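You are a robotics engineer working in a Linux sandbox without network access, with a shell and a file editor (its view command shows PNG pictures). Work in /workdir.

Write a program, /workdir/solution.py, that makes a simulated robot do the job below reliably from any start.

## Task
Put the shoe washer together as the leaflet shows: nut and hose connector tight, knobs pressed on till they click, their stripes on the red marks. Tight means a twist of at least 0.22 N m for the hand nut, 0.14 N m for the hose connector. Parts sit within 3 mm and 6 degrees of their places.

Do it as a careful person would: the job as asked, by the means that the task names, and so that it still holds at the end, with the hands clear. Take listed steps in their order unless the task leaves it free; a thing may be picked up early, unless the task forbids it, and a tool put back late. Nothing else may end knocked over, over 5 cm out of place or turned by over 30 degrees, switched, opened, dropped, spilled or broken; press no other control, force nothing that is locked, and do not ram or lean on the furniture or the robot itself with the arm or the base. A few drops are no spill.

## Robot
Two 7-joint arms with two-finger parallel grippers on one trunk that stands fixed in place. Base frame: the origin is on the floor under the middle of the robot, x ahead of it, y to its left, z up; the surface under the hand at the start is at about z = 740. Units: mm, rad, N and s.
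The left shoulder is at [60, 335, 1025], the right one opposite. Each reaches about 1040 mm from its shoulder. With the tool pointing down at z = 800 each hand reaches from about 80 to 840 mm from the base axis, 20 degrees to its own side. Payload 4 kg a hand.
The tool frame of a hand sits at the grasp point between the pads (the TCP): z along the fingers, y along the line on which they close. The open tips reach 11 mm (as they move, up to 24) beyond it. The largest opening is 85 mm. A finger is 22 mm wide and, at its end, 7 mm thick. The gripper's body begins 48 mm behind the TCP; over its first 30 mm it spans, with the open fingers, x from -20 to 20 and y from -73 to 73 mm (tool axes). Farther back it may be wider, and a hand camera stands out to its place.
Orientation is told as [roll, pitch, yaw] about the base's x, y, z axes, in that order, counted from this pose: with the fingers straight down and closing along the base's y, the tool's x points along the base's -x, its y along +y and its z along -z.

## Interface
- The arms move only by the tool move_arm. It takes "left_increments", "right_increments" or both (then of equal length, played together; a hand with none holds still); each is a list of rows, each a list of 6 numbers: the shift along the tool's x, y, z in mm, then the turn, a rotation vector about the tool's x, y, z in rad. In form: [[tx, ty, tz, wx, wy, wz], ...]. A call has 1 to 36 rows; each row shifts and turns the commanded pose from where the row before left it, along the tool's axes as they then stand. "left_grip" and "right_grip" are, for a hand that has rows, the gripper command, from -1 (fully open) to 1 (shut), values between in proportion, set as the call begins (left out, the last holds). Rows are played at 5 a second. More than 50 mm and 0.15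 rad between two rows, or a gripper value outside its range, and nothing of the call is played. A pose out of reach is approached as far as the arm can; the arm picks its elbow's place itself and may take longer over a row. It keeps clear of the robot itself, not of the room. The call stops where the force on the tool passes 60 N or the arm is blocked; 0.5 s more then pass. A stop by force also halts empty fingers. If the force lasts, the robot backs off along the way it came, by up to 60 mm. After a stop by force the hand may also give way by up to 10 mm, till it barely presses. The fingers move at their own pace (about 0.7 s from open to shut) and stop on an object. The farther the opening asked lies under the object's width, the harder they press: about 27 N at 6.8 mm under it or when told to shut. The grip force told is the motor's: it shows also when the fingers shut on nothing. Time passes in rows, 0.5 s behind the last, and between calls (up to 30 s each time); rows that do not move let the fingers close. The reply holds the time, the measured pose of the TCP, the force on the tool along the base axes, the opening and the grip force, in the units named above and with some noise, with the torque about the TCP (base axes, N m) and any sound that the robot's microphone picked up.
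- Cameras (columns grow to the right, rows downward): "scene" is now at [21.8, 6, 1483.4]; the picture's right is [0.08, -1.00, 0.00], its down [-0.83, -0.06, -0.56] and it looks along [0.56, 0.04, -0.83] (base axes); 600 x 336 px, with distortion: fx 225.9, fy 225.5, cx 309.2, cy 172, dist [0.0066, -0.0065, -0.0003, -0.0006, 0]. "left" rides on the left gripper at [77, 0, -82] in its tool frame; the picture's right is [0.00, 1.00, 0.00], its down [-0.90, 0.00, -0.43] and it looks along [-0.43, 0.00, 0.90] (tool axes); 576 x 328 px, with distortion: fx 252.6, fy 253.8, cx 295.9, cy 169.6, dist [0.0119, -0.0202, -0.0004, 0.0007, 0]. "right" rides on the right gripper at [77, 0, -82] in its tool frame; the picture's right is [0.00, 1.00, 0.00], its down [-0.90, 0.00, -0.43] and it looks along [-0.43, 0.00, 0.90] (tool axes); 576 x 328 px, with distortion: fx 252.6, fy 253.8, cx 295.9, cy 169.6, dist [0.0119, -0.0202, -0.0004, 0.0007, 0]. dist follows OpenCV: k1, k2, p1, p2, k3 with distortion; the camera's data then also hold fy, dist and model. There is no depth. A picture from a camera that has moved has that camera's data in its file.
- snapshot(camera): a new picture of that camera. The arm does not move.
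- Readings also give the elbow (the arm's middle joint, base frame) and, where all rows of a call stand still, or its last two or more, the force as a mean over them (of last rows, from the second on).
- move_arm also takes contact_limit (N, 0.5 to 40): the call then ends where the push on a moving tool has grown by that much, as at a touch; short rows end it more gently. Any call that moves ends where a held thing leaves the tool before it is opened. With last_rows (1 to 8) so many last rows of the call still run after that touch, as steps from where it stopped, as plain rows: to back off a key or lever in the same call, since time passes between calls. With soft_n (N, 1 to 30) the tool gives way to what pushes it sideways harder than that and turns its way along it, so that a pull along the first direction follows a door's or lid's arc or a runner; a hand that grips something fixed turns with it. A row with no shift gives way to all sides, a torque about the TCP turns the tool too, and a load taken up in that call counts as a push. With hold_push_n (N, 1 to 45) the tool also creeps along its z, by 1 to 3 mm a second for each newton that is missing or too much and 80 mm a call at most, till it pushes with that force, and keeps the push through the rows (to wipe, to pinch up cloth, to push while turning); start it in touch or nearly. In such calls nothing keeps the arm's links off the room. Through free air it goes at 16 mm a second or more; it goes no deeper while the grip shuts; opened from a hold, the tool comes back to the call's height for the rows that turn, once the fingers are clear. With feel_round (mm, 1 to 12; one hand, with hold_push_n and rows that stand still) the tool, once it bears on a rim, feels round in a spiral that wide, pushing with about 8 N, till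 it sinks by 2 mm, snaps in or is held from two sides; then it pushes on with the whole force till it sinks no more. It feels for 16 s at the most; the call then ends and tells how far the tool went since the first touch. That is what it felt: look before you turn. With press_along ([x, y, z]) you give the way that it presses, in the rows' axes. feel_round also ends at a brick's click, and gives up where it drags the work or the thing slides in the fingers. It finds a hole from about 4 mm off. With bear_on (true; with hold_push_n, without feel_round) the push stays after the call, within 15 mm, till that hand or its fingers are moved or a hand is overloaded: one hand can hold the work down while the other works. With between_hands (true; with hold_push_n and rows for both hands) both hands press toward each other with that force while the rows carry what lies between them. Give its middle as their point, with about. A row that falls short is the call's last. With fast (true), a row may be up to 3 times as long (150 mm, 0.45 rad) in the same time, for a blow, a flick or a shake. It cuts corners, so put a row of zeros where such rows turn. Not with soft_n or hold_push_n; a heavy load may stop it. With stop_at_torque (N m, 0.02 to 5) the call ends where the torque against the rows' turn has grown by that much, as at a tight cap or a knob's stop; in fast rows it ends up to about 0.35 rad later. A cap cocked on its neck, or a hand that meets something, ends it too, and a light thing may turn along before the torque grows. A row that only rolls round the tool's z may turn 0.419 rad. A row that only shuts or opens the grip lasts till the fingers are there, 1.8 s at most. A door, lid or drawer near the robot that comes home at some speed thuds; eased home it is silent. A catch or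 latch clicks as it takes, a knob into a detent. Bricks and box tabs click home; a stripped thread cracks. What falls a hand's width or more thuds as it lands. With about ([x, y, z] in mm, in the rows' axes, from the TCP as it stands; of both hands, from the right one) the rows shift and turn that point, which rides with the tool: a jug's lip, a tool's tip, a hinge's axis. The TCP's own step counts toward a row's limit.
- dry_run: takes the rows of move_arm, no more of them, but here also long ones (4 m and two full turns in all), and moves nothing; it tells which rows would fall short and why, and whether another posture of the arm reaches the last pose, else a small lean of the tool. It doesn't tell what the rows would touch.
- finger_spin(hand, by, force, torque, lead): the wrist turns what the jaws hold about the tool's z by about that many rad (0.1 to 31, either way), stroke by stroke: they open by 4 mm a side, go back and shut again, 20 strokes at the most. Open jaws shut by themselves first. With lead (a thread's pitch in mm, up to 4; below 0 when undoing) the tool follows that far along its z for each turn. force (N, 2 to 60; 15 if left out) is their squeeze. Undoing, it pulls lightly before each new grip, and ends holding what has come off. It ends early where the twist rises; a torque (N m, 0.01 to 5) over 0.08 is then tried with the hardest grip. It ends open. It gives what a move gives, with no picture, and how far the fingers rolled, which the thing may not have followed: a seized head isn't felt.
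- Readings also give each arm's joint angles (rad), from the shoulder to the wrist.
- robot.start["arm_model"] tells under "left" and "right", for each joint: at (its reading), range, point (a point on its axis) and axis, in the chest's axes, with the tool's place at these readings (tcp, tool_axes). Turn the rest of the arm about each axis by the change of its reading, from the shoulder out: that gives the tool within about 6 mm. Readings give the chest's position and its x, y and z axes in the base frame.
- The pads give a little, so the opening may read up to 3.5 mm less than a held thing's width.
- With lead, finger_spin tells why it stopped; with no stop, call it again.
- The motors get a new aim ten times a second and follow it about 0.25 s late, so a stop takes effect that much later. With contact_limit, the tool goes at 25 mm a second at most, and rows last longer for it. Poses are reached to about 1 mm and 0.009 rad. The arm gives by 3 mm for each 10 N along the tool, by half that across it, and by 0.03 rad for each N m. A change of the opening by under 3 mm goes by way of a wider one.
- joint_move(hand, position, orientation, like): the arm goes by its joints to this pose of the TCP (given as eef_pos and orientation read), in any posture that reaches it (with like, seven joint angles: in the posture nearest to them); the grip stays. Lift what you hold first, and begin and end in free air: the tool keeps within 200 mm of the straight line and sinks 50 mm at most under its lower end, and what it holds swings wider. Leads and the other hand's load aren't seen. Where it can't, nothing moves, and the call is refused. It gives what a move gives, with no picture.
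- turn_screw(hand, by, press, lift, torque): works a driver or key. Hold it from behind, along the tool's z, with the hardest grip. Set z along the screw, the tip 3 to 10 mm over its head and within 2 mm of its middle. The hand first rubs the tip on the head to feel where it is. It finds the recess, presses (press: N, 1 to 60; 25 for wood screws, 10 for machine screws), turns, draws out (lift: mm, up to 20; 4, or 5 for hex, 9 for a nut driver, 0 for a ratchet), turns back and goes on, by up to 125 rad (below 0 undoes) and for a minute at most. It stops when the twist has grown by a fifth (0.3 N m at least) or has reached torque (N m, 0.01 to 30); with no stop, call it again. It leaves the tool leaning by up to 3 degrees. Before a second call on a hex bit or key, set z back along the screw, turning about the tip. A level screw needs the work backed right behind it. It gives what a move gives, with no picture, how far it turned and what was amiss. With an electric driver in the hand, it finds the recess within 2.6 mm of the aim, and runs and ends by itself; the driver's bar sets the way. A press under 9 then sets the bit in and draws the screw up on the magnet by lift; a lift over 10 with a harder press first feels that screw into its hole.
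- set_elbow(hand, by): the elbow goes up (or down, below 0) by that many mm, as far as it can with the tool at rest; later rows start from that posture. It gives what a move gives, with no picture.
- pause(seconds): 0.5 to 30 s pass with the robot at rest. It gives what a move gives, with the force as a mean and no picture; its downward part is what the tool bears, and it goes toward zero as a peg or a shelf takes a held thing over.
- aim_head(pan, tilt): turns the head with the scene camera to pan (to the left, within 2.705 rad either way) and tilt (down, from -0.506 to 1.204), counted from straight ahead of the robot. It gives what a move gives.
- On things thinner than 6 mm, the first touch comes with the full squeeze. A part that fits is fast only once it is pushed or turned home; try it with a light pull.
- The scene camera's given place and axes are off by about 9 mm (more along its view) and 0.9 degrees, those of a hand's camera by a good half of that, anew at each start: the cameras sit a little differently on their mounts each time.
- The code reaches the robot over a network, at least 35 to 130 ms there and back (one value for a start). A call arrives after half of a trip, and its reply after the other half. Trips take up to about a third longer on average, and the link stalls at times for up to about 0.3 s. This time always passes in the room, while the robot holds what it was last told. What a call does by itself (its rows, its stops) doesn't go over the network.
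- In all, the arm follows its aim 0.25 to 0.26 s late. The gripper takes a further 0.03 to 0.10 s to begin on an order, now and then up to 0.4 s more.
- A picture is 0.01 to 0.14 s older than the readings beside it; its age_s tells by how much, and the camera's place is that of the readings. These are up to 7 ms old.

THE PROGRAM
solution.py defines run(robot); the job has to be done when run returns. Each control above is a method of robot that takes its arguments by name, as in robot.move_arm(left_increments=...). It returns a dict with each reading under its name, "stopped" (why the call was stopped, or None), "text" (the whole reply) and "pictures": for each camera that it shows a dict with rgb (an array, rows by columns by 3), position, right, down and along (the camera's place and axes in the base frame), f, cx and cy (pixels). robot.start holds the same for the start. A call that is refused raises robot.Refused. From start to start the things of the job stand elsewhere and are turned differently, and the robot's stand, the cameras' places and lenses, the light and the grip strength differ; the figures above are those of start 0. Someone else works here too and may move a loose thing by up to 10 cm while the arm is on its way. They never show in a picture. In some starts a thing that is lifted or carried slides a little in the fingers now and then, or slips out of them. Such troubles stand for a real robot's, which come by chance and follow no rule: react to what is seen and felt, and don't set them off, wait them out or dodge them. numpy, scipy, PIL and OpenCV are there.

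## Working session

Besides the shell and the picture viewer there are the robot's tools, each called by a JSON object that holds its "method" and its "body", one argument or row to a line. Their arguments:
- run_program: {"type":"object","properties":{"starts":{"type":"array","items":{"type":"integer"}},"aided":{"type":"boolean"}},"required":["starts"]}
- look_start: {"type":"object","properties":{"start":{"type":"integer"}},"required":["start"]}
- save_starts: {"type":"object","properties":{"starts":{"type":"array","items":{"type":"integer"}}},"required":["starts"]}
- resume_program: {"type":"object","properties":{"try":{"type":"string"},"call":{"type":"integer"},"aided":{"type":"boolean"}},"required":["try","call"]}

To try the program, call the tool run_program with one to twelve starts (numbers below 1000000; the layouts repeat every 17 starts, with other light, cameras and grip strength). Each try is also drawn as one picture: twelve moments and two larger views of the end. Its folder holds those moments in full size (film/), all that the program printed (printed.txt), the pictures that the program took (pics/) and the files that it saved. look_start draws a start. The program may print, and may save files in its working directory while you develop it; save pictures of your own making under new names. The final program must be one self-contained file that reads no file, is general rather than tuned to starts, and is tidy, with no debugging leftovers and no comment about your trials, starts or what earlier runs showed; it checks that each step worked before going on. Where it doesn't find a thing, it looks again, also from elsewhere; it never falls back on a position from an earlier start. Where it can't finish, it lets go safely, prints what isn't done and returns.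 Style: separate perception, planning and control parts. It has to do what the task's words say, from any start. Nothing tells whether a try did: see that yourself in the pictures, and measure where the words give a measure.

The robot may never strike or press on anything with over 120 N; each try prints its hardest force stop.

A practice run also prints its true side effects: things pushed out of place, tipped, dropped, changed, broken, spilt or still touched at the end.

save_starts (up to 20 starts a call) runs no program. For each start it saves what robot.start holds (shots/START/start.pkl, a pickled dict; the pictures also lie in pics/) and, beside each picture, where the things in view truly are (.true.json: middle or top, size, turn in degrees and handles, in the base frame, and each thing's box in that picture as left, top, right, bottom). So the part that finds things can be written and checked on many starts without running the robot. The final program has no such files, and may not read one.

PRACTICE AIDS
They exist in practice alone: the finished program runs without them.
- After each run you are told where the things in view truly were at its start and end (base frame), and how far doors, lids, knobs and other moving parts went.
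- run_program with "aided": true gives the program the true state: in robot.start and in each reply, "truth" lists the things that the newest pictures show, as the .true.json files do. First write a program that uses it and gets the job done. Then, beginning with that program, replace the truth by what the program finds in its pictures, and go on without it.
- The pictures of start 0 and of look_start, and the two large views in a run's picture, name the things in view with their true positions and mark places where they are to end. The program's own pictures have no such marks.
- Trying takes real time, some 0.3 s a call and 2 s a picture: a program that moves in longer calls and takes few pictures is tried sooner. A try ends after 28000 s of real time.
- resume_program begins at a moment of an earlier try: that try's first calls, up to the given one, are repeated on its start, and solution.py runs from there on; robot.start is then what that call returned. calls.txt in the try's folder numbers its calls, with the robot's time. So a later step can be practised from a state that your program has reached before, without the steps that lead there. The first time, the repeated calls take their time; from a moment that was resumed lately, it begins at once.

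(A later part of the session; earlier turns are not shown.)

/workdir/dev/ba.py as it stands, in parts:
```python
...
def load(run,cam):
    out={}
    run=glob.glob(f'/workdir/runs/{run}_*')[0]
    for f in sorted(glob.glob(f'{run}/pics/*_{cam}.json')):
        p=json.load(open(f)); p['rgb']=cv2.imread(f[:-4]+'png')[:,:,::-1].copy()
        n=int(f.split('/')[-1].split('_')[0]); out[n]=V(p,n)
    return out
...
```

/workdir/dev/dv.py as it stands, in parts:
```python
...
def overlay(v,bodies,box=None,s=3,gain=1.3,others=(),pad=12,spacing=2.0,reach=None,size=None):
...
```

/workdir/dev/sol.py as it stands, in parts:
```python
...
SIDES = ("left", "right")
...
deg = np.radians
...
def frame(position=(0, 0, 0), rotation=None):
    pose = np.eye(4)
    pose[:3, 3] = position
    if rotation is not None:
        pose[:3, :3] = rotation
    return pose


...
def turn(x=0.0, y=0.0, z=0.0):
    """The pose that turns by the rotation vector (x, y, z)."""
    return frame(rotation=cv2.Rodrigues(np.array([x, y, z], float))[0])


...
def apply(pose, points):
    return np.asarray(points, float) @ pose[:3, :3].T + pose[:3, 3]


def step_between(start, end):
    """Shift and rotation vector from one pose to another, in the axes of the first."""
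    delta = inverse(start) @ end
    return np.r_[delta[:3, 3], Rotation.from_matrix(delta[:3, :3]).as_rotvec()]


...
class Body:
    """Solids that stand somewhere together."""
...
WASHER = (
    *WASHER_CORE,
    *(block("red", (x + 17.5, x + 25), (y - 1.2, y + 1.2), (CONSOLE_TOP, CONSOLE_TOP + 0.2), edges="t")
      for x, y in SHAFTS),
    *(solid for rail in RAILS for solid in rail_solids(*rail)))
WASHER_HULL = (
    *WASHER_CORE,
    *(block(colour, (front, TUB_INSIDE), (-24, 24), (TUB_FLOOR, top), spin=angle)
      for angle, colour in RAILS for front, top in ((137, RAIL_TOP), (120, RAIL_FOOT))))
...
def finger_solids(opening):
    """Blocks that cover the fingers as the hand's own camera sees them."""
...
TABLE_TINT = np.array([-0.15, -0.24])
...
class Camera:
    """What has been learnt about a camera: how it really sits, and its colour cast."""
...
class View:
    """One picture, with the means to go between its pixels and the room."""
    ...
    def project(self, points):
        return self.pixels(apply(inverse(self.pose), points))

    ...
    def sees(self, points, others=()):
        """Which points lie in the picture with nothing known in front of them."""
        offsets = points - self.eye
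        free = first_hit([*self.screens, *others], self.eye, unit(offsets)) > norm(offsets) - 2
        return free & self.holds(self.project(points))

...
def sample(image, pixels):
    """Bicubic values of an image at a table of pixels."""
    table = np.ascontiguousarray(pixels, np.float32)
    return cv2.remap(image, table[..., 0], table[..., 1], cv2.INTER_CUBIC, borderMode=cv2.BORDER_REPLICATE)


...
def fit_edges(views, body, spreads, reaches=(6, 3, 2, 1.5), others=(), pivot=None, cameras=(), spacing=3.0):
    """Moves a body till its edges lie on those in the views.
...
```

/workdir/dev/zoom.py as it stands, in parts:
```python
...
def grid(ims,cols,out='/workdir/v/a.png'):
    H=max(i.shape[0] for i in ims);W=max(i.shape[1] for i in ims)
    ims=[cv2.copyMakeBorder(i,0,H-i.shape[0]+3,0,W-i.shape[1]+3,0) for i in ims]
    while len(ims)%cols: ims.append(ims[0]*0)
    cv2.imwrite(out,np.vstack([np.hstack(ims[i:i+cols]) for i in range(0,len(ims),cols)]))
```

{"method": "run_program", "body": {
  "starts": [12,13,14,15,16],
  "aided": true
}}

```text
start 12: the program ran to its end; ended at 132 s after 84 calls; force stops 0; side effects: none; picture: runs/011_start12/film.png
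truly, at the start (base frame, mm): shoe washer middle [411.0, -5.0, 863.0], turned -89.0 degrees; wall brush middle [448.0, 225.0, 825.0], turned 83.0 degrees; wall brush middle [418.0, 348.0, 825.0], turned 52.0 degrees; lint filter middle [263.0, 491.0, 825.0], turned -117.0 degrees; wall brush middle [427.0, 524.0, 825.0], turned 82.0 degrees; wall brush middle [625.0, -449.0, 756.0], turned -88.0 degrees; wall brush middle [250.0, -469.0, 825.0], turned 92.0 degrees; lint filter middle [375.0, -340.0, 825.0], turned -33.0 degrees; wall brush middle [720.0, -379.0, 756.0], turned -94.0 degrees; wash disc middle [288.0, 278.0, 755.0], turned -86.0 degrees; black brush ring middle [400.0, -234.0, 755.0], turned -80.0 degrees; spindle spacer middle [556.0, 322.0, 748.0], turned 32.0 degrees; orange brush ring middle [648.0, -248.0, 755.0], turned -71.0 degrees; spindle spacer middle [660.0, 114.0, 748.0], turned -78.0 degrees; yellow brush ring middle [256.0, -233.0, 755.0], turned -84.0 degrees; soap cup middle [491.0, -322.0, 758.0], turned -87.0 degrees
truly, at the end (base frame, mm): shoe washer middle [411.0, -5.0, 863.0], turned -89.0 degrees; wall brush middle [448.0, 225.0, 825.0], turned 83.0 degrees; wall brush middle [418.0, 348.0, 825.0], turned 52.0 degrees; lint filter middle [263.0, 491.0, 825.0], turned -117.0 degrees; wall brush middle [427.0, 524.0, 825.0], turned 82.0 degrees; wall brush middle [625.0, -449.0, 756.0], turned -88.0 degrees; wall brush middle [250.0, -469.0, 825.0], turned 92.0 degrees; lint filter middle [375.0, -340.0, 825.0], turned -33.0 degrees; wall brush middle [720.0, -379.0, 756.0], turned -94.0 degrees; wash disc middle [288.0, 278.0, 755.0], turned -86.0 degrees; black brush ring middle [400.0, -234.0, 755.0], turned -80.0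 degrees; spindle spacer middle [556.0, 322.0, 748.0], turned 32.0 degrees; orange brush ring middle [648.0, -248.0, 755.0], turned -71.0 degrees; yellow brush ring middle [256.0, -233.0, 755.0], turned -84.0 degrees; soap cup middle [491.0, -322.0, 758.0], turned -87.0 degrees; hand nut middle [586.0, 396.0, 751.0], turned 83.0 degrees
24

start 13: the program ran to its end; ended at 133 s after 82 calls; force stops 0; side effects: none; picture: runs/011_start13/film.png
truly, at the start (base frame, mm): shoe washer middle [502.0, -42.0, 863.0], turned -90.0 degrees; wall brush middle [466.0, 182.0, 825.0], turned 113.0 degrees; wall brush middle [330.0, 499.0, 825.0], turned -18.0 degrees; lint filter middle [473.0, 494.0, 825.0], turned -29.0 degrees; wall brush middle [651.0, 312.0, 825.0], turned 110.0 degrees; wall brush middle [265.0, -380.0, 825.0], turned 92.0 degrees; wall brush middle [747.0, -244.0, 825.0], turned 86.0 degrees; lint filter middle [578.0, -497.0, 835.0], turned 94.0 degrees; wall brush middle [421.0, -517.0, 825.0], turned -179.0 degrees; wash disc middle [341.0, 209.0, 755.0], turned -93.0 degrees; black brush ring middle [433.0, -279.0, 755.0], turned -73.0 degrees; spindle spacer middle [547.0, 161.0, 748.0], turned -100.0 degrees; orange brush ring middle [598.0, -280.0, 755.0], turned 63.0 degrees; spindle spacer middle [522.0, 268.0, 748.0], turned 144.0 degrees; yellow brush ring middle [308.0, -280.0, 755.0], turned 94.0 degrees; soap cup middle [502.0, -378.0, 758.0], turned -78.0 degrees
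truly, at the end (base frame, mm): shoe washer middle [502.0, -42.0, 863.0], turned -90.0 degrees; wall brush middle [466.0, 182.0, 825.0], turned 113.0 degrees; wall brush middle [330.0, 499.0, 825.0], turned -18.0 degrees; lint filter middle [473.0, 494.0, 825.0], turned -29.0 degrees; wall brush middle [651.0, 312.0, 825.0], turned 110.0 degrees; wall brush middle [265.0, -380.0, 825.0], turned 92.0 degrees; wall brush middle [747.0, -244.0, 825.0], turned 86.0 degrees; lint filter middle [578.0, -497.0, 835.0], turned 94.0 degrees; wall brush middle [421.0, -517.0, 825.0], turned -179.0 degrees; wash disc middle [341.0, 209.0, 755.0], turned -93.0 degrees; black brush ring middle [433.0, -279.0, 755.0], turned -73.0 degrees; spindle spacer middle [547.0, 161.0, 748.0], turned -100.0 degrees; orange brush ring middle [598.0, -280.0, 755.0], turned 63.0 degrees; spindle spacer middle [522.0, 268.0, 748.0], turned 144.0 degrees; yellow brush ring middle [308.0, -280.0, 755.0], turned 94.0 degrees; soap cup middle [502.0, -378.0, 758.0], turned -78.0 degrees
24

start 14: the program ran to its end; ended at 130 s after 82 calls; force stops 0; side effects: none; picture: runs/011_start14/film.png
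truly, at the start (base frame, mm): shoe washer middle [482.0, 0.0, 863.0], turned -90.0 degrees; wall brush middle [389.0, 540.0, 825.0], turned -39.0 degrees; wall brush middle [388.0, 414.0, 835.0], turned -91.0 degrees; lint filter middle [625.0, 466.0, 825.0], turned -168.0 degrees; wall brush middle [521.0, 272.0, 756.0], turned -178.0 degrees; wall brush middle [416.0, -572.0, 755.0], turned 2.0 degrees; wall brush middle [498.0, -559.0, 755.0], turned 36.0 degrees; lint filter middle [484.0, -479.0, 825.0], turned 11.0 degrees; wall brush middle [668.0, -380.0, 825.0], turned 93.0 degrees; wash disc middle [386.0, 257.0, 755.0], turned -175.0 degrees; black brush ring middle [506.0, -250.0, 755.0], turned -79.0 degrees; spindle spacer middle [609.0, 322.0, 748.0], turned 102.0 degrees; orange brush ring middle [690.0, -286.0, 755.0], turned -171.0 degrees; spindle spacer middle [463.0, 526.0, 748.0], turned -100.0 degrees; yellow brush ring middle [333.0, -276.0, 755.0], turned -97.0 degrees; soap cup middle [591.0, -307.0, 758.0], turned -91.0 degrees
truly, at the end (base frame, mm): shoe washer middle [482.0, 0.0, 863.0], turned -90.0 degrees; wall brush middle [389.0, 540.0, 825.0], turned -39.0 degrees; wall brush middle [388.0, 414.0, 835.0], turned -91.0 degrees; lint filter middle [625.0, 466.0, 825.0], turned -168.0 degrees; wall brush middle [521.0, 272.0, 756.0], turned -178.0 degrees; wall brush middle [416.0, -572.0, 755.0], turned 2.0 degrees; wall brush middle [498.0, -559.0, 755.0], turned 36.0 degrees; lint filter middle [484.0, -479.0, 825.0], turned 11.0 degrees; wall brush middle [668.0, -380.0, 825.0], turned 93.0 degrees; wash disc middle [386.0, 257.0, 755.0], turned -175.0 degrees; black brush ring middle [506.0, -250.0, 755.0], turned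 -79.0 degrees; spindle spacer middle [609.0, 322.0, 748.0], turned 102.0 degrees; orange brush ring middle [690.0, -286.0, 755.0], turned -171.0 degrees; spindle spacer middle [463.0, 526.0, 748.0], turned -100.0 degrees; yellow brush ring middle [333.0, -276.0, 755.0], turned -97.0 degrees; soap cup middle [591.0, -307.0, 758.0], turned -91.0 degrees
24

start 15: the program ran to its end; ended at 122 s after 82 calls; force stops 0; side effects: none; picture: runs/011_start15/film.png
truly, at the start (base frame, mm): shoe washer middle [541.0, 151.0, 863.0], turned -89.0 degrees; wall brush middle [566.0, 701.0, 825.0], turned 121.0 degrees; wall brush middle [455.0, 655.0, 825.0], turned 35.0 degrees; lint filter middle [731.0, 627.0, 825.0], turned -13.0 degrees; wall brush middle [634.0, 414.0, 825.0], turned -120.0 degrees; wall brush middle [413.0, -325.0, 825.0], turned 29.0 degrees; wall brush middle [606.0, -194.0, 825.0], turned -151.0 degrees; lint filter middle [814.0, -172.0, 825.0], turned 43.0 degrees; wall brush middle [687.0, -198.0, 825.0], turned -171.0 degrees; wash disc middle [405.0, 406.0, 755.0], turned -94.0 degrees; black brush ring middle [499.0, -86.0, 755.0], turned -77.0 degrees; spindle spacer middle [524.0, 373.0, 748.0], turned 38.0 degrees; orange brush ring middle [654.0, -87.0, 755.0], turned 161.0 degrees; spindle spacer middle [731.0, 352.0, 748.0], turned 180.0 degrees; yellow brush ring middle [371.0, -95.0, 755.0], turned -91.0 degrees; soap cup middle [532.0, -191.0, 758.0], turned -89.0 degrees
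truly, at the end (base frame, mm): shoe washer middle [541.0, 151.0, 863.0], turned -89.0 degrees; wall brush middle [566.0, 701.0, 825.0], turned 121.0 degrees; wall brush middle [455.0, 655.0, 825.0], turned 35.0 degrees; lint filter middle [731.0, 627.0, 825.0], turned -13.0 degrees; wall brush middle [634.0, 414.0, 825.0], turned -120.0 degrees; wall brush middle [413.0, -325.0, 825.0], turned 29.0 degrees; wall brush middle [606.0, -194.0, 825.0], turned -151.0 degrees; lint filter middle [814.0, -172.0, 825.0], turned 43.0 degrees; wall brush middle [687.0, -198.0, 825.0], turned -171.0 degrees; wash disc middle [405.0, 406.0, 755.0], turned -94.0 degrees; black brush ring middle [499.0, -86.0, 755.0], turned -77.0 degrees; spindle spacer middle [524.0, 373.0, 748.0], turned 38.0 degrees; orange brush ring middle [654.0, -87.0, 755.0], turned 161.0 degrees; yellow brush ring middle [371.0, -95.0, 755.0], turned -91.0 degrees; soap cup middle [532.0, -191.0, 758.0], turned -89.0 degrees; hand nut middle [554.0, 485.0, 751.0], turned 53.0 degrees
24

start 16: the program ran to its end; ended at 125 s after 81 calls; force stops 0; side effects: none; picture: runs/011_start16/film.png
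truly, at the start (base frame, mm): shoe washer middle [565.0, 55.0, 863.0], turned -92.0 degrees; wall brush middle [650.0, 537.0, 825.0], turned -118.0 degrees; wall brush middle [636.0, 261.0, 825.0], turned 74.0 degrees; lint filter middle [731.0, 489.0, 825.0], turned -36.0 degrees; wall brush middle [722.0, 269.0, 825.0], turned -120.0 degrees; wall brush middle [368.0, -423.0, 825.0], turned -28.0 degrees; wall brush middle [391.0, -291.0, 825.0], turned 167.0 degrees; lint filter middle [731.0, -150.0, 825.0], turned 115.0 degrees; wall brush middle [445.0, -428.0, 825.0], turned -174.0 degrees; wash disc middle [430.0, 323.0, 755.0], turned -91.0 degrees; black brush ring middle [548.0, -188.0, 755.0], turned -84.0 degrees; spindle spacer middle [769.0, 380.0, 748.0], turned 75.0 degrees; orange brush ring middle [757.0, -254.0, 755.0], turned 77.0 degrees; spindle spacer middle [552.0, 272.0, 748.0], turned -96.0 degrees; yellow brush ring middle [425.0, -179.0, 755.0], turned -89.0 degrees; soap cup middle [648.0, -158.0, 758.0], turned 148.0 degrees
truly, at the end (base frame, mm): shoe washer middle [565.0, 55.0, 863.0], turned -92.0 degrees; wall brush middle [650.0, 537.0, 825.0], turned -118.0 degrees; wall brush middle [636.0, 261.0, 825.0], turned 74.0 degrees; lint filter middle [731.0, 489.0, 825.0], turned -36.0 degrees; wall brush middle [722.0, 269.0, 825.0], turned -120.0 degrees; wall brush middle [368.0, -423.0, 825.0], turned -28.0 degrees; wall brush middle [391.0, -291.0, 825.0], turned 167.0 degrees; lint filter middle [731.0, -150.0, 825.0], turned 115.0 degrees; wall brush middle [445.0, -428.0, 825.0], turned -174.0 degrees; wash disc middle [430.0, 323.0, 755.0], turned -91.0 degrees; black brush ring middle [548.0, -188.0, 755.0],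 turned -84.0 degrees; spindle spacer middle [769.0, 380.0, 748.0], turned 75.0 degrees; orange brush ring middle [757.0, -254.0, 755.0], turned 77.0 degrees; spindle spacer middle [552.0, 272.0, 748.0], turned -96.0 degrees; yellow brush ring middle [425.0, -179.0, 755.0], turned -89.0 degrees; soap cup middle [648.0, -158.0, 758.0], turned 148.0 degrees
24
```

```bash
cd /workdir; ls runs; ls runs/010_start0 runs/010_start0/pics | head -60; cat runs/010_start8/calls.txt | head -50
```

```text
002_start9
003_start12
004_start0
005_start0
006_start0
007_start0
008_start0
009_start17
010_start0
010_start1
010_start10
010_start11
010_start2
010_start3
010_start4
010_start5
010_start6
010_start7
010_start8
010_start9
011_start12
011_start13
011_start14
011_start15
011_start16
runs/010_start0:
calls.txt
film
film.png
log.pkl
pics
printed.txt
solution.py

runs/010_start0/pics:
000_left.json
000_left.png
000_right.json
000_right.png
000_scene.json
000_scene.png
011_left.json
011_left.png
015_left.json
015_left.png
018_left.json
018_left.png
022_left.json
022_left.png
025_left.json
025_left.png
029_left.json
029_left.png
032_left.json
032_left.png
036_left.json
036_left.png
040_left.json
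040_left.png
044_left.json
044_left.png
047_left.json
047_left.png
052_left.json
052_left.png
058_right.json
058_right.png
062_right.json
062_right.png
065_right.json
065_right.png
069_right.json
069_right.png
072_right.json
072_right.png
076_right.json
076_right.png
079_right.json
079_right.png
083_right.json
083_right.png
086_right.json
086_right.png
091_right.json
091_right.png
1 0.1 s dry_run
2 7.9 s move_arm
3 9.1 s move_arm
4 9.2 s dry_run
5 17.0 s move_arm
6 18.4 s move_arm
7 18.6 s dry_run
8 20.8 s move_arm
9 20.9 s snapshot
10 21.1 s dry_run
11 24.2 s move_arm
12 24.3 s snapshot
13 24.5 s dry_run
14 27.1 s move_arm
15 27.2 s snapshot
16 27.4 s dry_run
17 30.0 s move_arm
18 30.1 s snapshot
19 30.3 s dry_run
20 32.9 s move_arm
21 33.0 s snapshot
22 33.2 s dry_run
23 36.8 s move_arm
24 36.9 s snapshot
25 37.1 s dry_run
26 40.7 s move_arm
27 40.8 s snapshot
28 40.9 s dry_run
29 43.5 s move_arm
30 43.6 s snapshot
31 43.8 s dry_run
32 49.8 s move_arm
33 49.9 s snapshot
34 50.1 s dry_run
35 50.2 s dry_run
36 50.3 s dry_run
37 50.5 s dry_run
38 50.6 s dry_run
39 50.7 s dry_run
40 50.8 s dry_run
41 50.9 s dry_run
42 51.0 s dry_run
43 57.4 s move_arm
44 57.5 s snapshot
45 57.7 s dry_run
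46 63.7 s move_arm
47 63.8 s snapshot
48 64.1 s dry_run
49 70.0 s move_arm
50 70.1 s snapshot
```

```bash
cd /workdir; cat > dev/ds.py <<'E'
from dv import *
import re
def sdir(n): return glob.glob(f'/workdir/runs/01[01]_start{n}')[0]
def survey(n):
    cams={c:Camera() for c in ('left','right','scene')}; log=pickle.load(open(sdir(n)+'/log.pkl','rb')); out=[]
    fs=[f for f in sorted(glob.glob(sdir(n)+'/pics/*.json')) if '/000_' not in f and 'true' not in f]
    for f,(tag,side,pose,opening,told) in zip(fs,log):
        p=json.load(open(f)); p['rgb']=cv2.imread(f[:-4]+'png')[:,:,::-1].copy()
        v=View(p,cams[side],[Body(finger_solids(round(opening)),pose)]); v.name=f'{len(out)}{side[0]}'; v.side=side; v.tag=tag; v.tool=pose; out.append(v)
    return out,cams
def truth(n):
    T=[]
    for c in ('scene','left','right'):
        for t in json.load(open(f'/workdir/shots/{n}/pics/000_{c}.true.json'))['things']:
            if not any(u['name']==t['name'] and u['centre']==t['centre'] for u in T): T.append(t)
    return T
def washer_truth(n):
    T=[t for t in truth(n) if t['name']=='shoe washer'][0]; a=deg(T['yaw']+90)
    return frame((T['centre'][0]-31.5*np.cos(a),T['centre'][1]-31.5*np.sin(a),740))@turn(z=a)
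def show(vs,s=1,cols=3,gain=1.2): grid([overlay(v,[],'all',s,gain) for v in vs],cols)
E
cat dev/zoom.py | head -40; cd dev; python3 -c "
from ds import *
vs,c=survey(0); show(vs[:12],1,3); print(truth(0)[1]); print(len(truth(0)))"
```

```text
import cv2,numpy as np
def zoom(v,box,s=6,gain=1.0,step=10,draw=None):
    x0,y0,x1,y1=box
    M=np.array([[s,0,(0.5-x0)*s-0.5],[0,s,(0.5-y0)*s-0.5]],float)
    im=cv2.warpAffine(v.rgb[:,:,::-1],M,((x1-x0)*s,(y1-y0)*s),flags=cv2.INTER_CUBIC)
    if gain!=1: im=np.clip(255*(im/255.)**(1/gain),0,255).astype(np.uint8)
    im=np.ascontiguousarray(im)
    T=lambda p:(np.array(p)-[x0,y0]+0.5)*s-0.5
    if step:
      for x in range(-(-x0//step)*step,x1,step):
        X=int(T([x,0])[0]); cv2.line(im,(X,0),(X,8),(0,255,255),1); cv2.putText(im,str(x),(X-12,20),0,.38,(0,255,255),1)
        for y in range(-(-y0//step)*step,y1,step): cv2.circle(im,(X,int(T([0,y])[1])),1,(255,0,255),-1)
      for y in range(-(-y0//step)*step,y1,step):
        Y=int(T([0,y])[1]); cv2.line(im,(0,Y),(8,Y),(0,255,255),1); cv2.putText(im,str(y),(10,Y+4),0,.38,(0,255,255),1)
    if draw is not None:
        for poly in draw:
            cv2.polylines(im,[np.round(T(v.proj(poly))*16).astype(np.int32)],False,(0,0,255),1,cv2.LINE_AA,4)
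    return im
def ortho(v,origin,ex,ey,rx,ry,s=8,gain=1.0,step=5):
    """picture warped on a plane; axes in mm"""
    X,Y=np.meshgrid(np.arange(rx[0],rx[1],1/s),np.arange(ry[1],ry[0],-1/s))
    P=np.array(origin,float)+X.reshape(-1,1)*np.array(ex,float)+Y.reshape(-1,1)*np.array(ey,float)
    q=(P-v.c)@v.R; n=q[:,:2]/q[:,2:]; r2=(n**2).sum(1); k1,k2,p1,p2,_=v.dist; f=1+k1*r2+k2*r2**2
    u=(n[:,0]*f+2*p1*n[:,0]*n[:,1]+p2*(r2+2*n[:,0]**2))*v.K[0,0]+v.K[0,2]; w=(n[:,1]*f+p1*(r2+2*n[:,1]**2)+2*p2*n[:,0]*n[:,1])*v.K[1,1]+v.K[1,2]
    im=cv2.remap(np.ascontiguousarray(v.rgb[:,:,::-1]),u.reshape(X.shape).astype(np.float32),w.reshape(X.shape).astype(np.float32),cv2.INTER_CUBIC)
    if gain!=1: im=np.clip(255*(im/255.)**(1/gain),0,255).astype(np.uint8)
    if step:
      for x in range(int(-(-rx[0]//step)*step),int(rx[1]),step):
        Xp=int(round((x-rx[0])*s))
        if x%(2*step)==0: cv2.putText(im,str(x),(Xp-10,12),0,.38,(0,255,255),1)
        for y in range(int(-(-ry[0]//step)*step),int(ry[1]),step):
            Yp=int(round((ry[1]-y)*s)); cv2.circle(im,(Xp,Yp),1 if x%(2*step)==0 and y%(2*step)==0 else 0,(255,0,255),-1)
      for y in range(int(-(-ry[0]//step)*step),int(ry[1]),step):
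        if y%(2*step)==0: cv2.putText(im,str(y),(0,int(round((ry[1]-y)*s))+4),0,.38,(0,255,255),1)
    return im
def grid(ims,cols,out='/workdir/v/a.png'):
    H=max(i.shape[0] for i in ims);W=max(i.shape[1] for i in ims)
    ims=[cv2.copyMakeBorder(i,0,H-i.shape[0]+3,0,W-i.shape[1]+3,0) for i in ims]
    while len(ims)%cols: ims.append(ims[0]*0)
    cv2.imwrite(out,np.vstack([np.hstack(ims[i:i+cols]) for i in range(0,len(ims),cols)]))
{'name': 'wall brush', 'centre': [415.0, 527.0, 825.0], 'size': [40.0, 32.0, 171.0], 'yaw': 37.0, 'tilt': 0, 'foot_top_z': [740.0, 911.0], 'box': [138, 161, 176, 196]}
16
```

View /workdir/v/a.png

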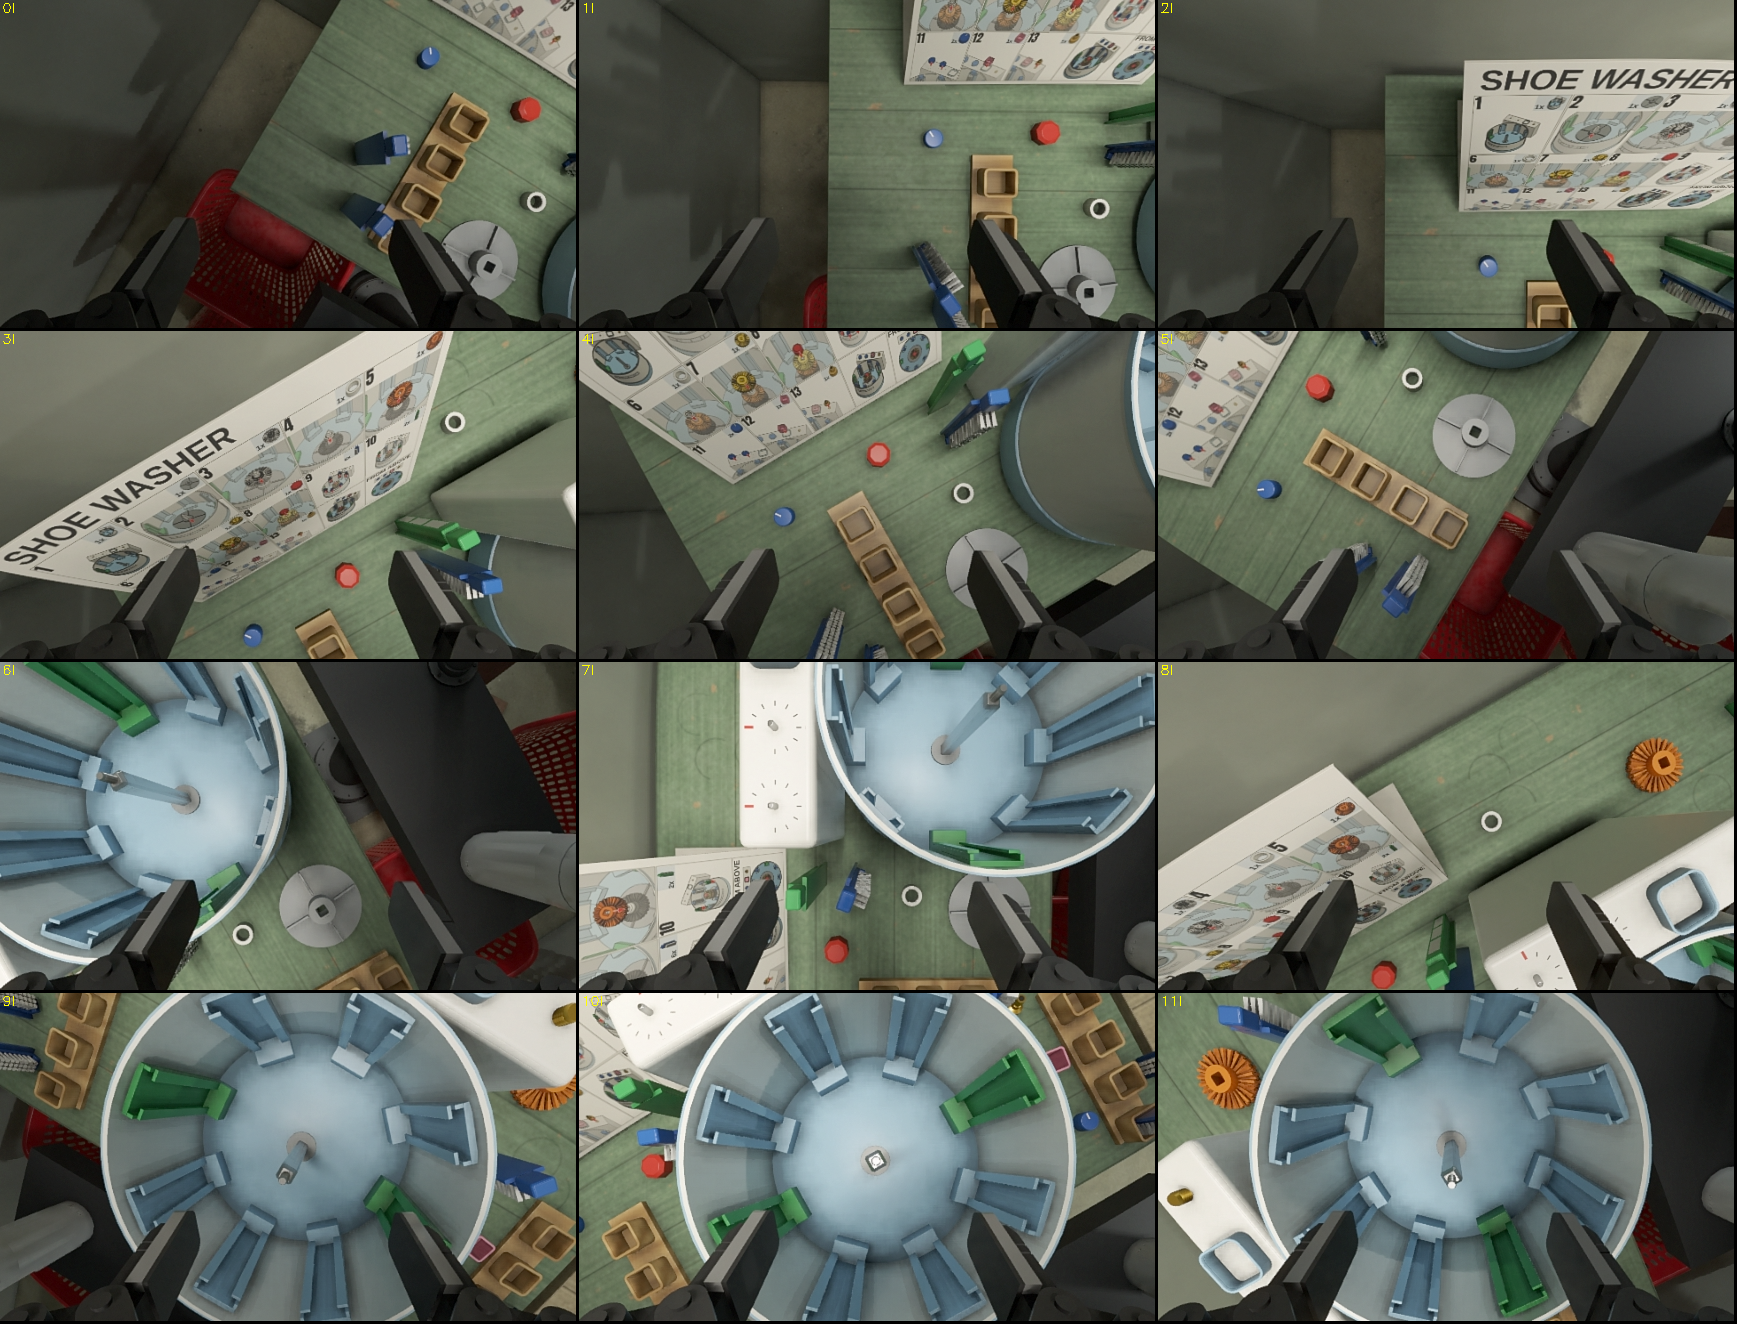

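```bash
cd /workdir/dev; python3 -c "
from ds import *
vs,c=survey(0); show(vs[12:],1,3)
import shutil; shutil.copy('/workdir/v/a.png','/workdir/v/b.png')
vs,c=survey(11); show(vs[:9]+vs[12:21],.75,4)"
```

```text
(no output)
```

View /workdir/v/b.png

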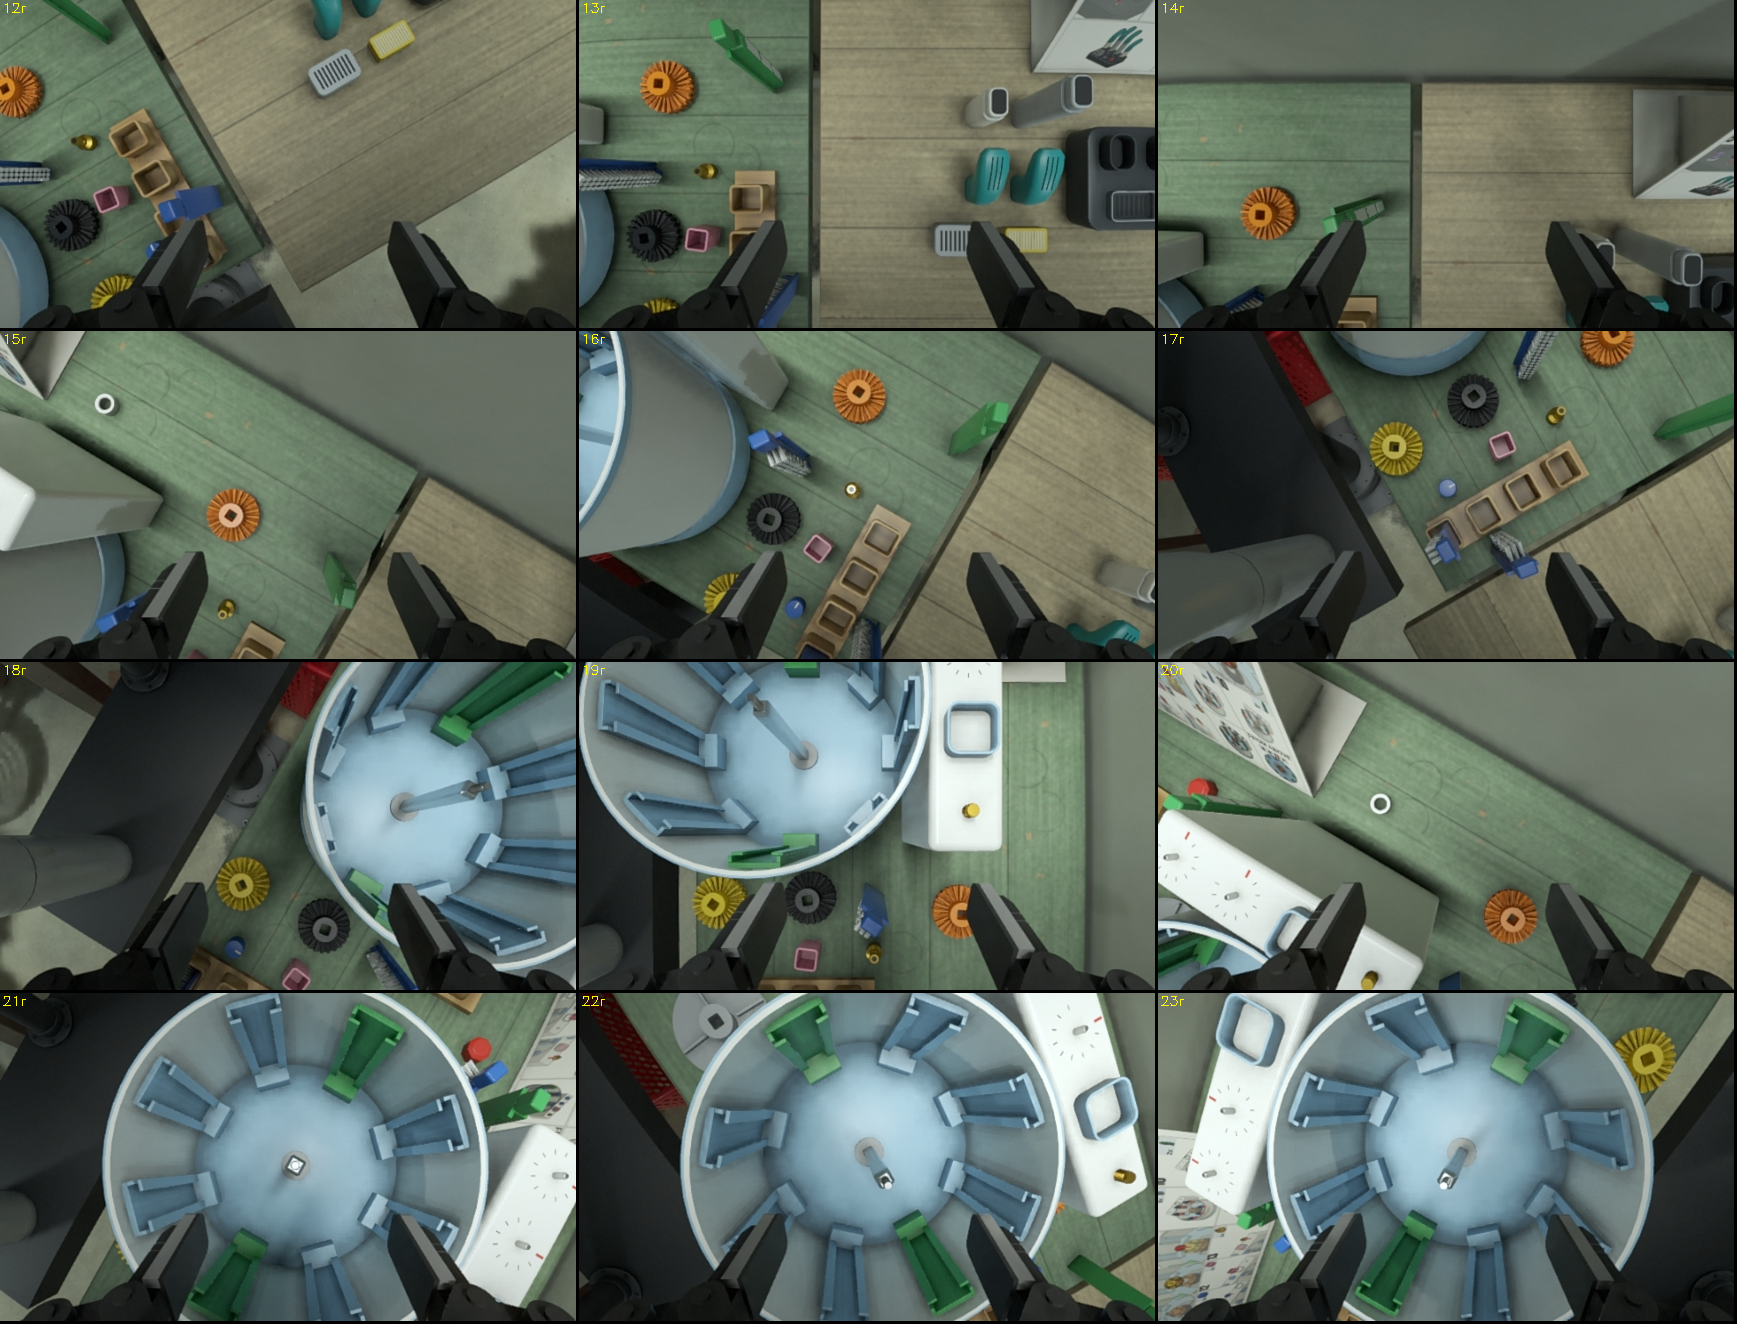

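View /workdir/v/a.png

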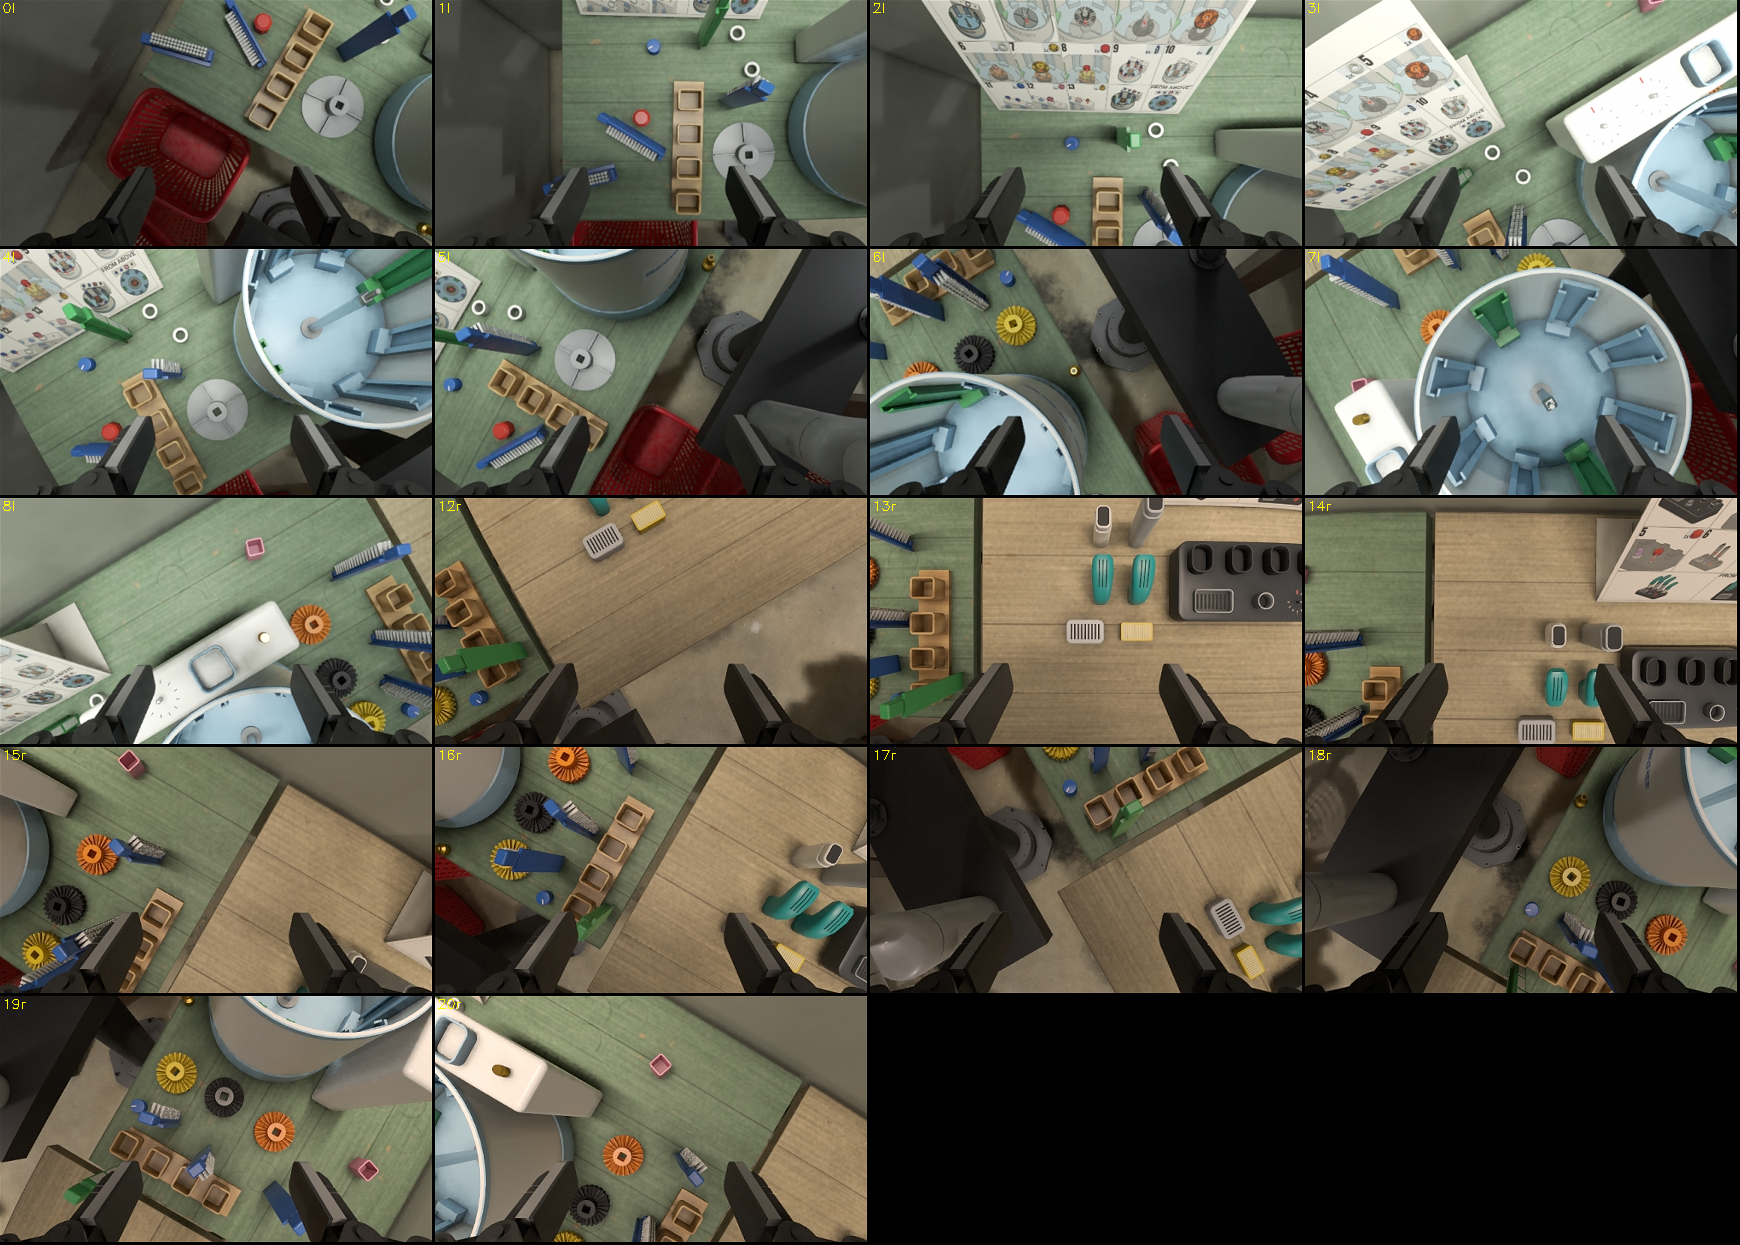

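```bash
cd /workdir/dev; cat > c1.py <<'E'
from ds import *
np.set_printoptions(precision=2,suppress=True,linewidth=200)
out={}
for n in range(17):
    vs,cams=survey(n); W=washer_truth(n); t=time.time()
    row=[]
    for side in SIDES:
        mine=[v for v in vs if v.side==side]
        def med(P,others,lo=0):
            T=[];L=[]
            for v in mine:
                m=v.sees(P,others)
                if m.sum()<5: continue
                px=v.project(P[m])[None]; T.append(sample(v.tint,px)[0]); L.append(sample(v.light,px)[0])
            return np.median(np.vstack(T),0),np.median(np.concatenate(L))
        B=Body(WASHER_HULL,W); g=np.random.default_rng(0)
        tab=med(np.c_[W[0,3]+g.uniform(-180,230,600),W[1,3]+g.uniform(-450,600,600),np.full(600,740)],[B])
        con=med(apply(W,np.c_[g.uniform(170,210,100),g.uniform(0,120,100),np.full(100,234)]),[])
        flo=med(apply(W,np.c_[g.uniform(-80,80,100),g.uniform(-80,80,100),np.full(100,60.)]),[B])
        row+=[side[0],'tab',tab[0],round(float(tab[1]),1),'con',con[0],round(float(con[1]),1),'floor-tab',flo[0]-tab[0]]
        cams[side].cast=tab[0]-TABLE_TINT
    f=fit_edges(vs,Body(WASHER,W),(5,5,3,.001,.001,.03),(8,5,3,2,1.5,1.5),cameras=[cams[s] for s in SIDES])
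    print(n,*row,'|',step_between(W,f.pose)[[0,1,2,5]],round(f.share,2),round(time.time()-t,1))
    out[n]=(f.pose,cams)
pickle.dump(out,open('cal.pkl','wb'))
E
python3 c1.py
```

```text
0 l tab [-0.13 -0.28] 4.5 con [ 0.02 -0.04] 5.5 floor-tab [-0.02  0.33] r tab [-0.2  -0.23] 4.4 con [-0.04 -0.02] 5.5 floor-tab [-0.02  0.32] | [0.1  0.14 0.25 0.  ] 0.91 2.8
1 l tab [-0.16 -0.24] 4.5 con [-0.   -0.03] 5.5 floor-tab [-0.03  0.31] r tab [-0.17 -0.26] 4.3 con [-0.02 -0.07] 5.4 floor-tab [-0.07  0.31] | [-0.03 -0.25  0.23  0.  ] 0.92 2.6
2 l tab [-0.17 -0.24] 4.5 con [-0.01 -0.02] 5.5 floor-tab [-0.03  0.32] r tab [-0.18 -0.23] 4.4 con [-0.03 -0.03] 5.4 floor-tab [-0.04  0.32] | [ 0.23 -0.32  0.81  0.01] 0.95 2.6
3 l tab [-0.14 -0.25] 4.9 con [ 0. -0.] 5.6 floor-tab [-0.01  0.29] r tab [-0.17 -0.22] 4.4 con [-0.02 -0.  ] 5.5 floor-tab [-0.02  0.31] | [-0.06 -0.12  0.88  0.01] 0.62 2.9
4 l tab [-0.19 -0.19] 4.5 con [-0.02 -0.  ] 5.4 floor-tab [-0.03  0.3 ] r tab [-0.17 -0.23] 4.0 con [-0.01 -0.03] 5.1 floor-tab [-0.08  0.33] | [ 0.4  -0.62 -3.74  0.  ] 0.87 2.2
5 l tab [-0.09 -0.32] 4.4 con [ 0.04 -0.07] 5.4 floor-tab [-0.03  0.33] r tab [-0.15 -0.27] 4.3 con [-0.02 -0.02] 5.4 floor-tab [-0.02  0.32] | [ 1.03  0.72  0.78 -0.  ] 0.93 2.3
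6 l tab [-0.15 -0.27] 4.7 con [ 0. -0.] 5.6 floor-tab [-0.02  0.32] r tab [-0.14 -0.27] 4.6 con [ 0.   -0.02] 5.5 floor-tab [-0.02  0.32] | [-0.72  0.11  0.16 -0.  ] 0.92 2.2
7 l tab [-0.17 -0.24] 4.4 con [-0.01 -0.04] 5.4 floor-tab [-0.05  0.32] r tab [-0.18 -0.2 ] 4.3 con [-0.03 -0.01] 5.5 floor-tab [-0.08  0.32] | [-1.34 -1.28  1.25 -0.  ] 0.88 2.3
8 l tab [-0.14 -0.28] 4.6 con [ 0.01 -0.05] 5.5 floor-tab [-0.03  0.33] r tab [-0.17 -0.27] 4.3 con [-0.01 -0.05] 5.4 floor-tab [-0.05  0.34] | [-0.78 -0.27 -0.07  0.  ] 0.88 3.0
9 l tab [-0.12 -0.25] 4.6 con [ 0.02 -0.05] 5.2 floor-tab [-0.02  0.3 ] r tab [-0.17 -0.23] 4.6 con [-0.03 -0.03] 5.3 floor-tab [-0.03  0.3 ] | [-0.18 -0.94  0.07 -0.  ] 0.77 2.7
10 l tab [-0.1  -0.32] 4.5 con [ 0.02 -0.05] 5.5 floor-tab [-0.03  0.33] r tab [-0.12 -0.31] 4.4 con [ 0.01 -0.07] 5.5 floor-tab [-0.04  0.33] | [-0.77  0.41  1.16 -0.01] 0.91 2.7
11 l tab [-0.15 -0.24] 4.6 con [-0. -0.] 5.6 floor-tab [-0.02  0.31] r tab [-0.05 -0.31] 4.4 con [ 0.1  -0.09] 5.4 floor-tab [-0.04  0.32] | [ 0.24 -0.05  0.11 -0.  ] 0.94 2.3
12 l tab [-0.15 -0.28] 4.5 con [ 0.02 -0.06] 5.4 floor-tab [-0.03  0.32] r tab [-0.18 -0.26] 4.4 con [-0.02 -0.04] 5.4 floor-tab [-0.02  0.31] | [ 0.02  0.86 -0.42  0.  ] 0.95 2.3
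13 l tab [-0.2  -0.16] 4.8 con [-0.  0.] 5.6 floor-tab [-0.    0.26] r tab [-0.18 -0.18] 4.5 con [-0.01  0.01] 5.4 floor-tab [-0.02  0.29] | [-0.56  0.65  2.1  -0.01] 0.92 2.7
14 l tab [-0.16 -0.23] 4.6 con [-0.   -0.01] 5.5 floor-tab [-0.03  0.31] r tab [-0.1  -0.28] 4.4 con [ 0.05 -0.07] 5.5 floor-tab [-0.04  0.32] | [-0.74 -0.26  0.56 -0.  ] 0.88 2.7
15 l tab [-0.08 -0.27] 4.7 con [ 0.   -0.02] 5.6 floor-tab [-0.03  0.31] r tab [-0.08 -0.26] 4.6 con [ 0. -0.] 5.6 floor-tab [-0.03  0.32] | [ 0.14 -0.28  0.09 -0.  ] 0.9 3.1
16 l tab [-0.18 -0.25] 4.7 con [-0. -0.] 5.6 floor-tab [-0.02  0.31] r tab [-0.17 -0.26] 4.5 con [-0.01 -0.02] 5.5 floor-tab [-0.01  0.32] | [1.16 0.9  2.66 0.01] 0.92 2.4
```

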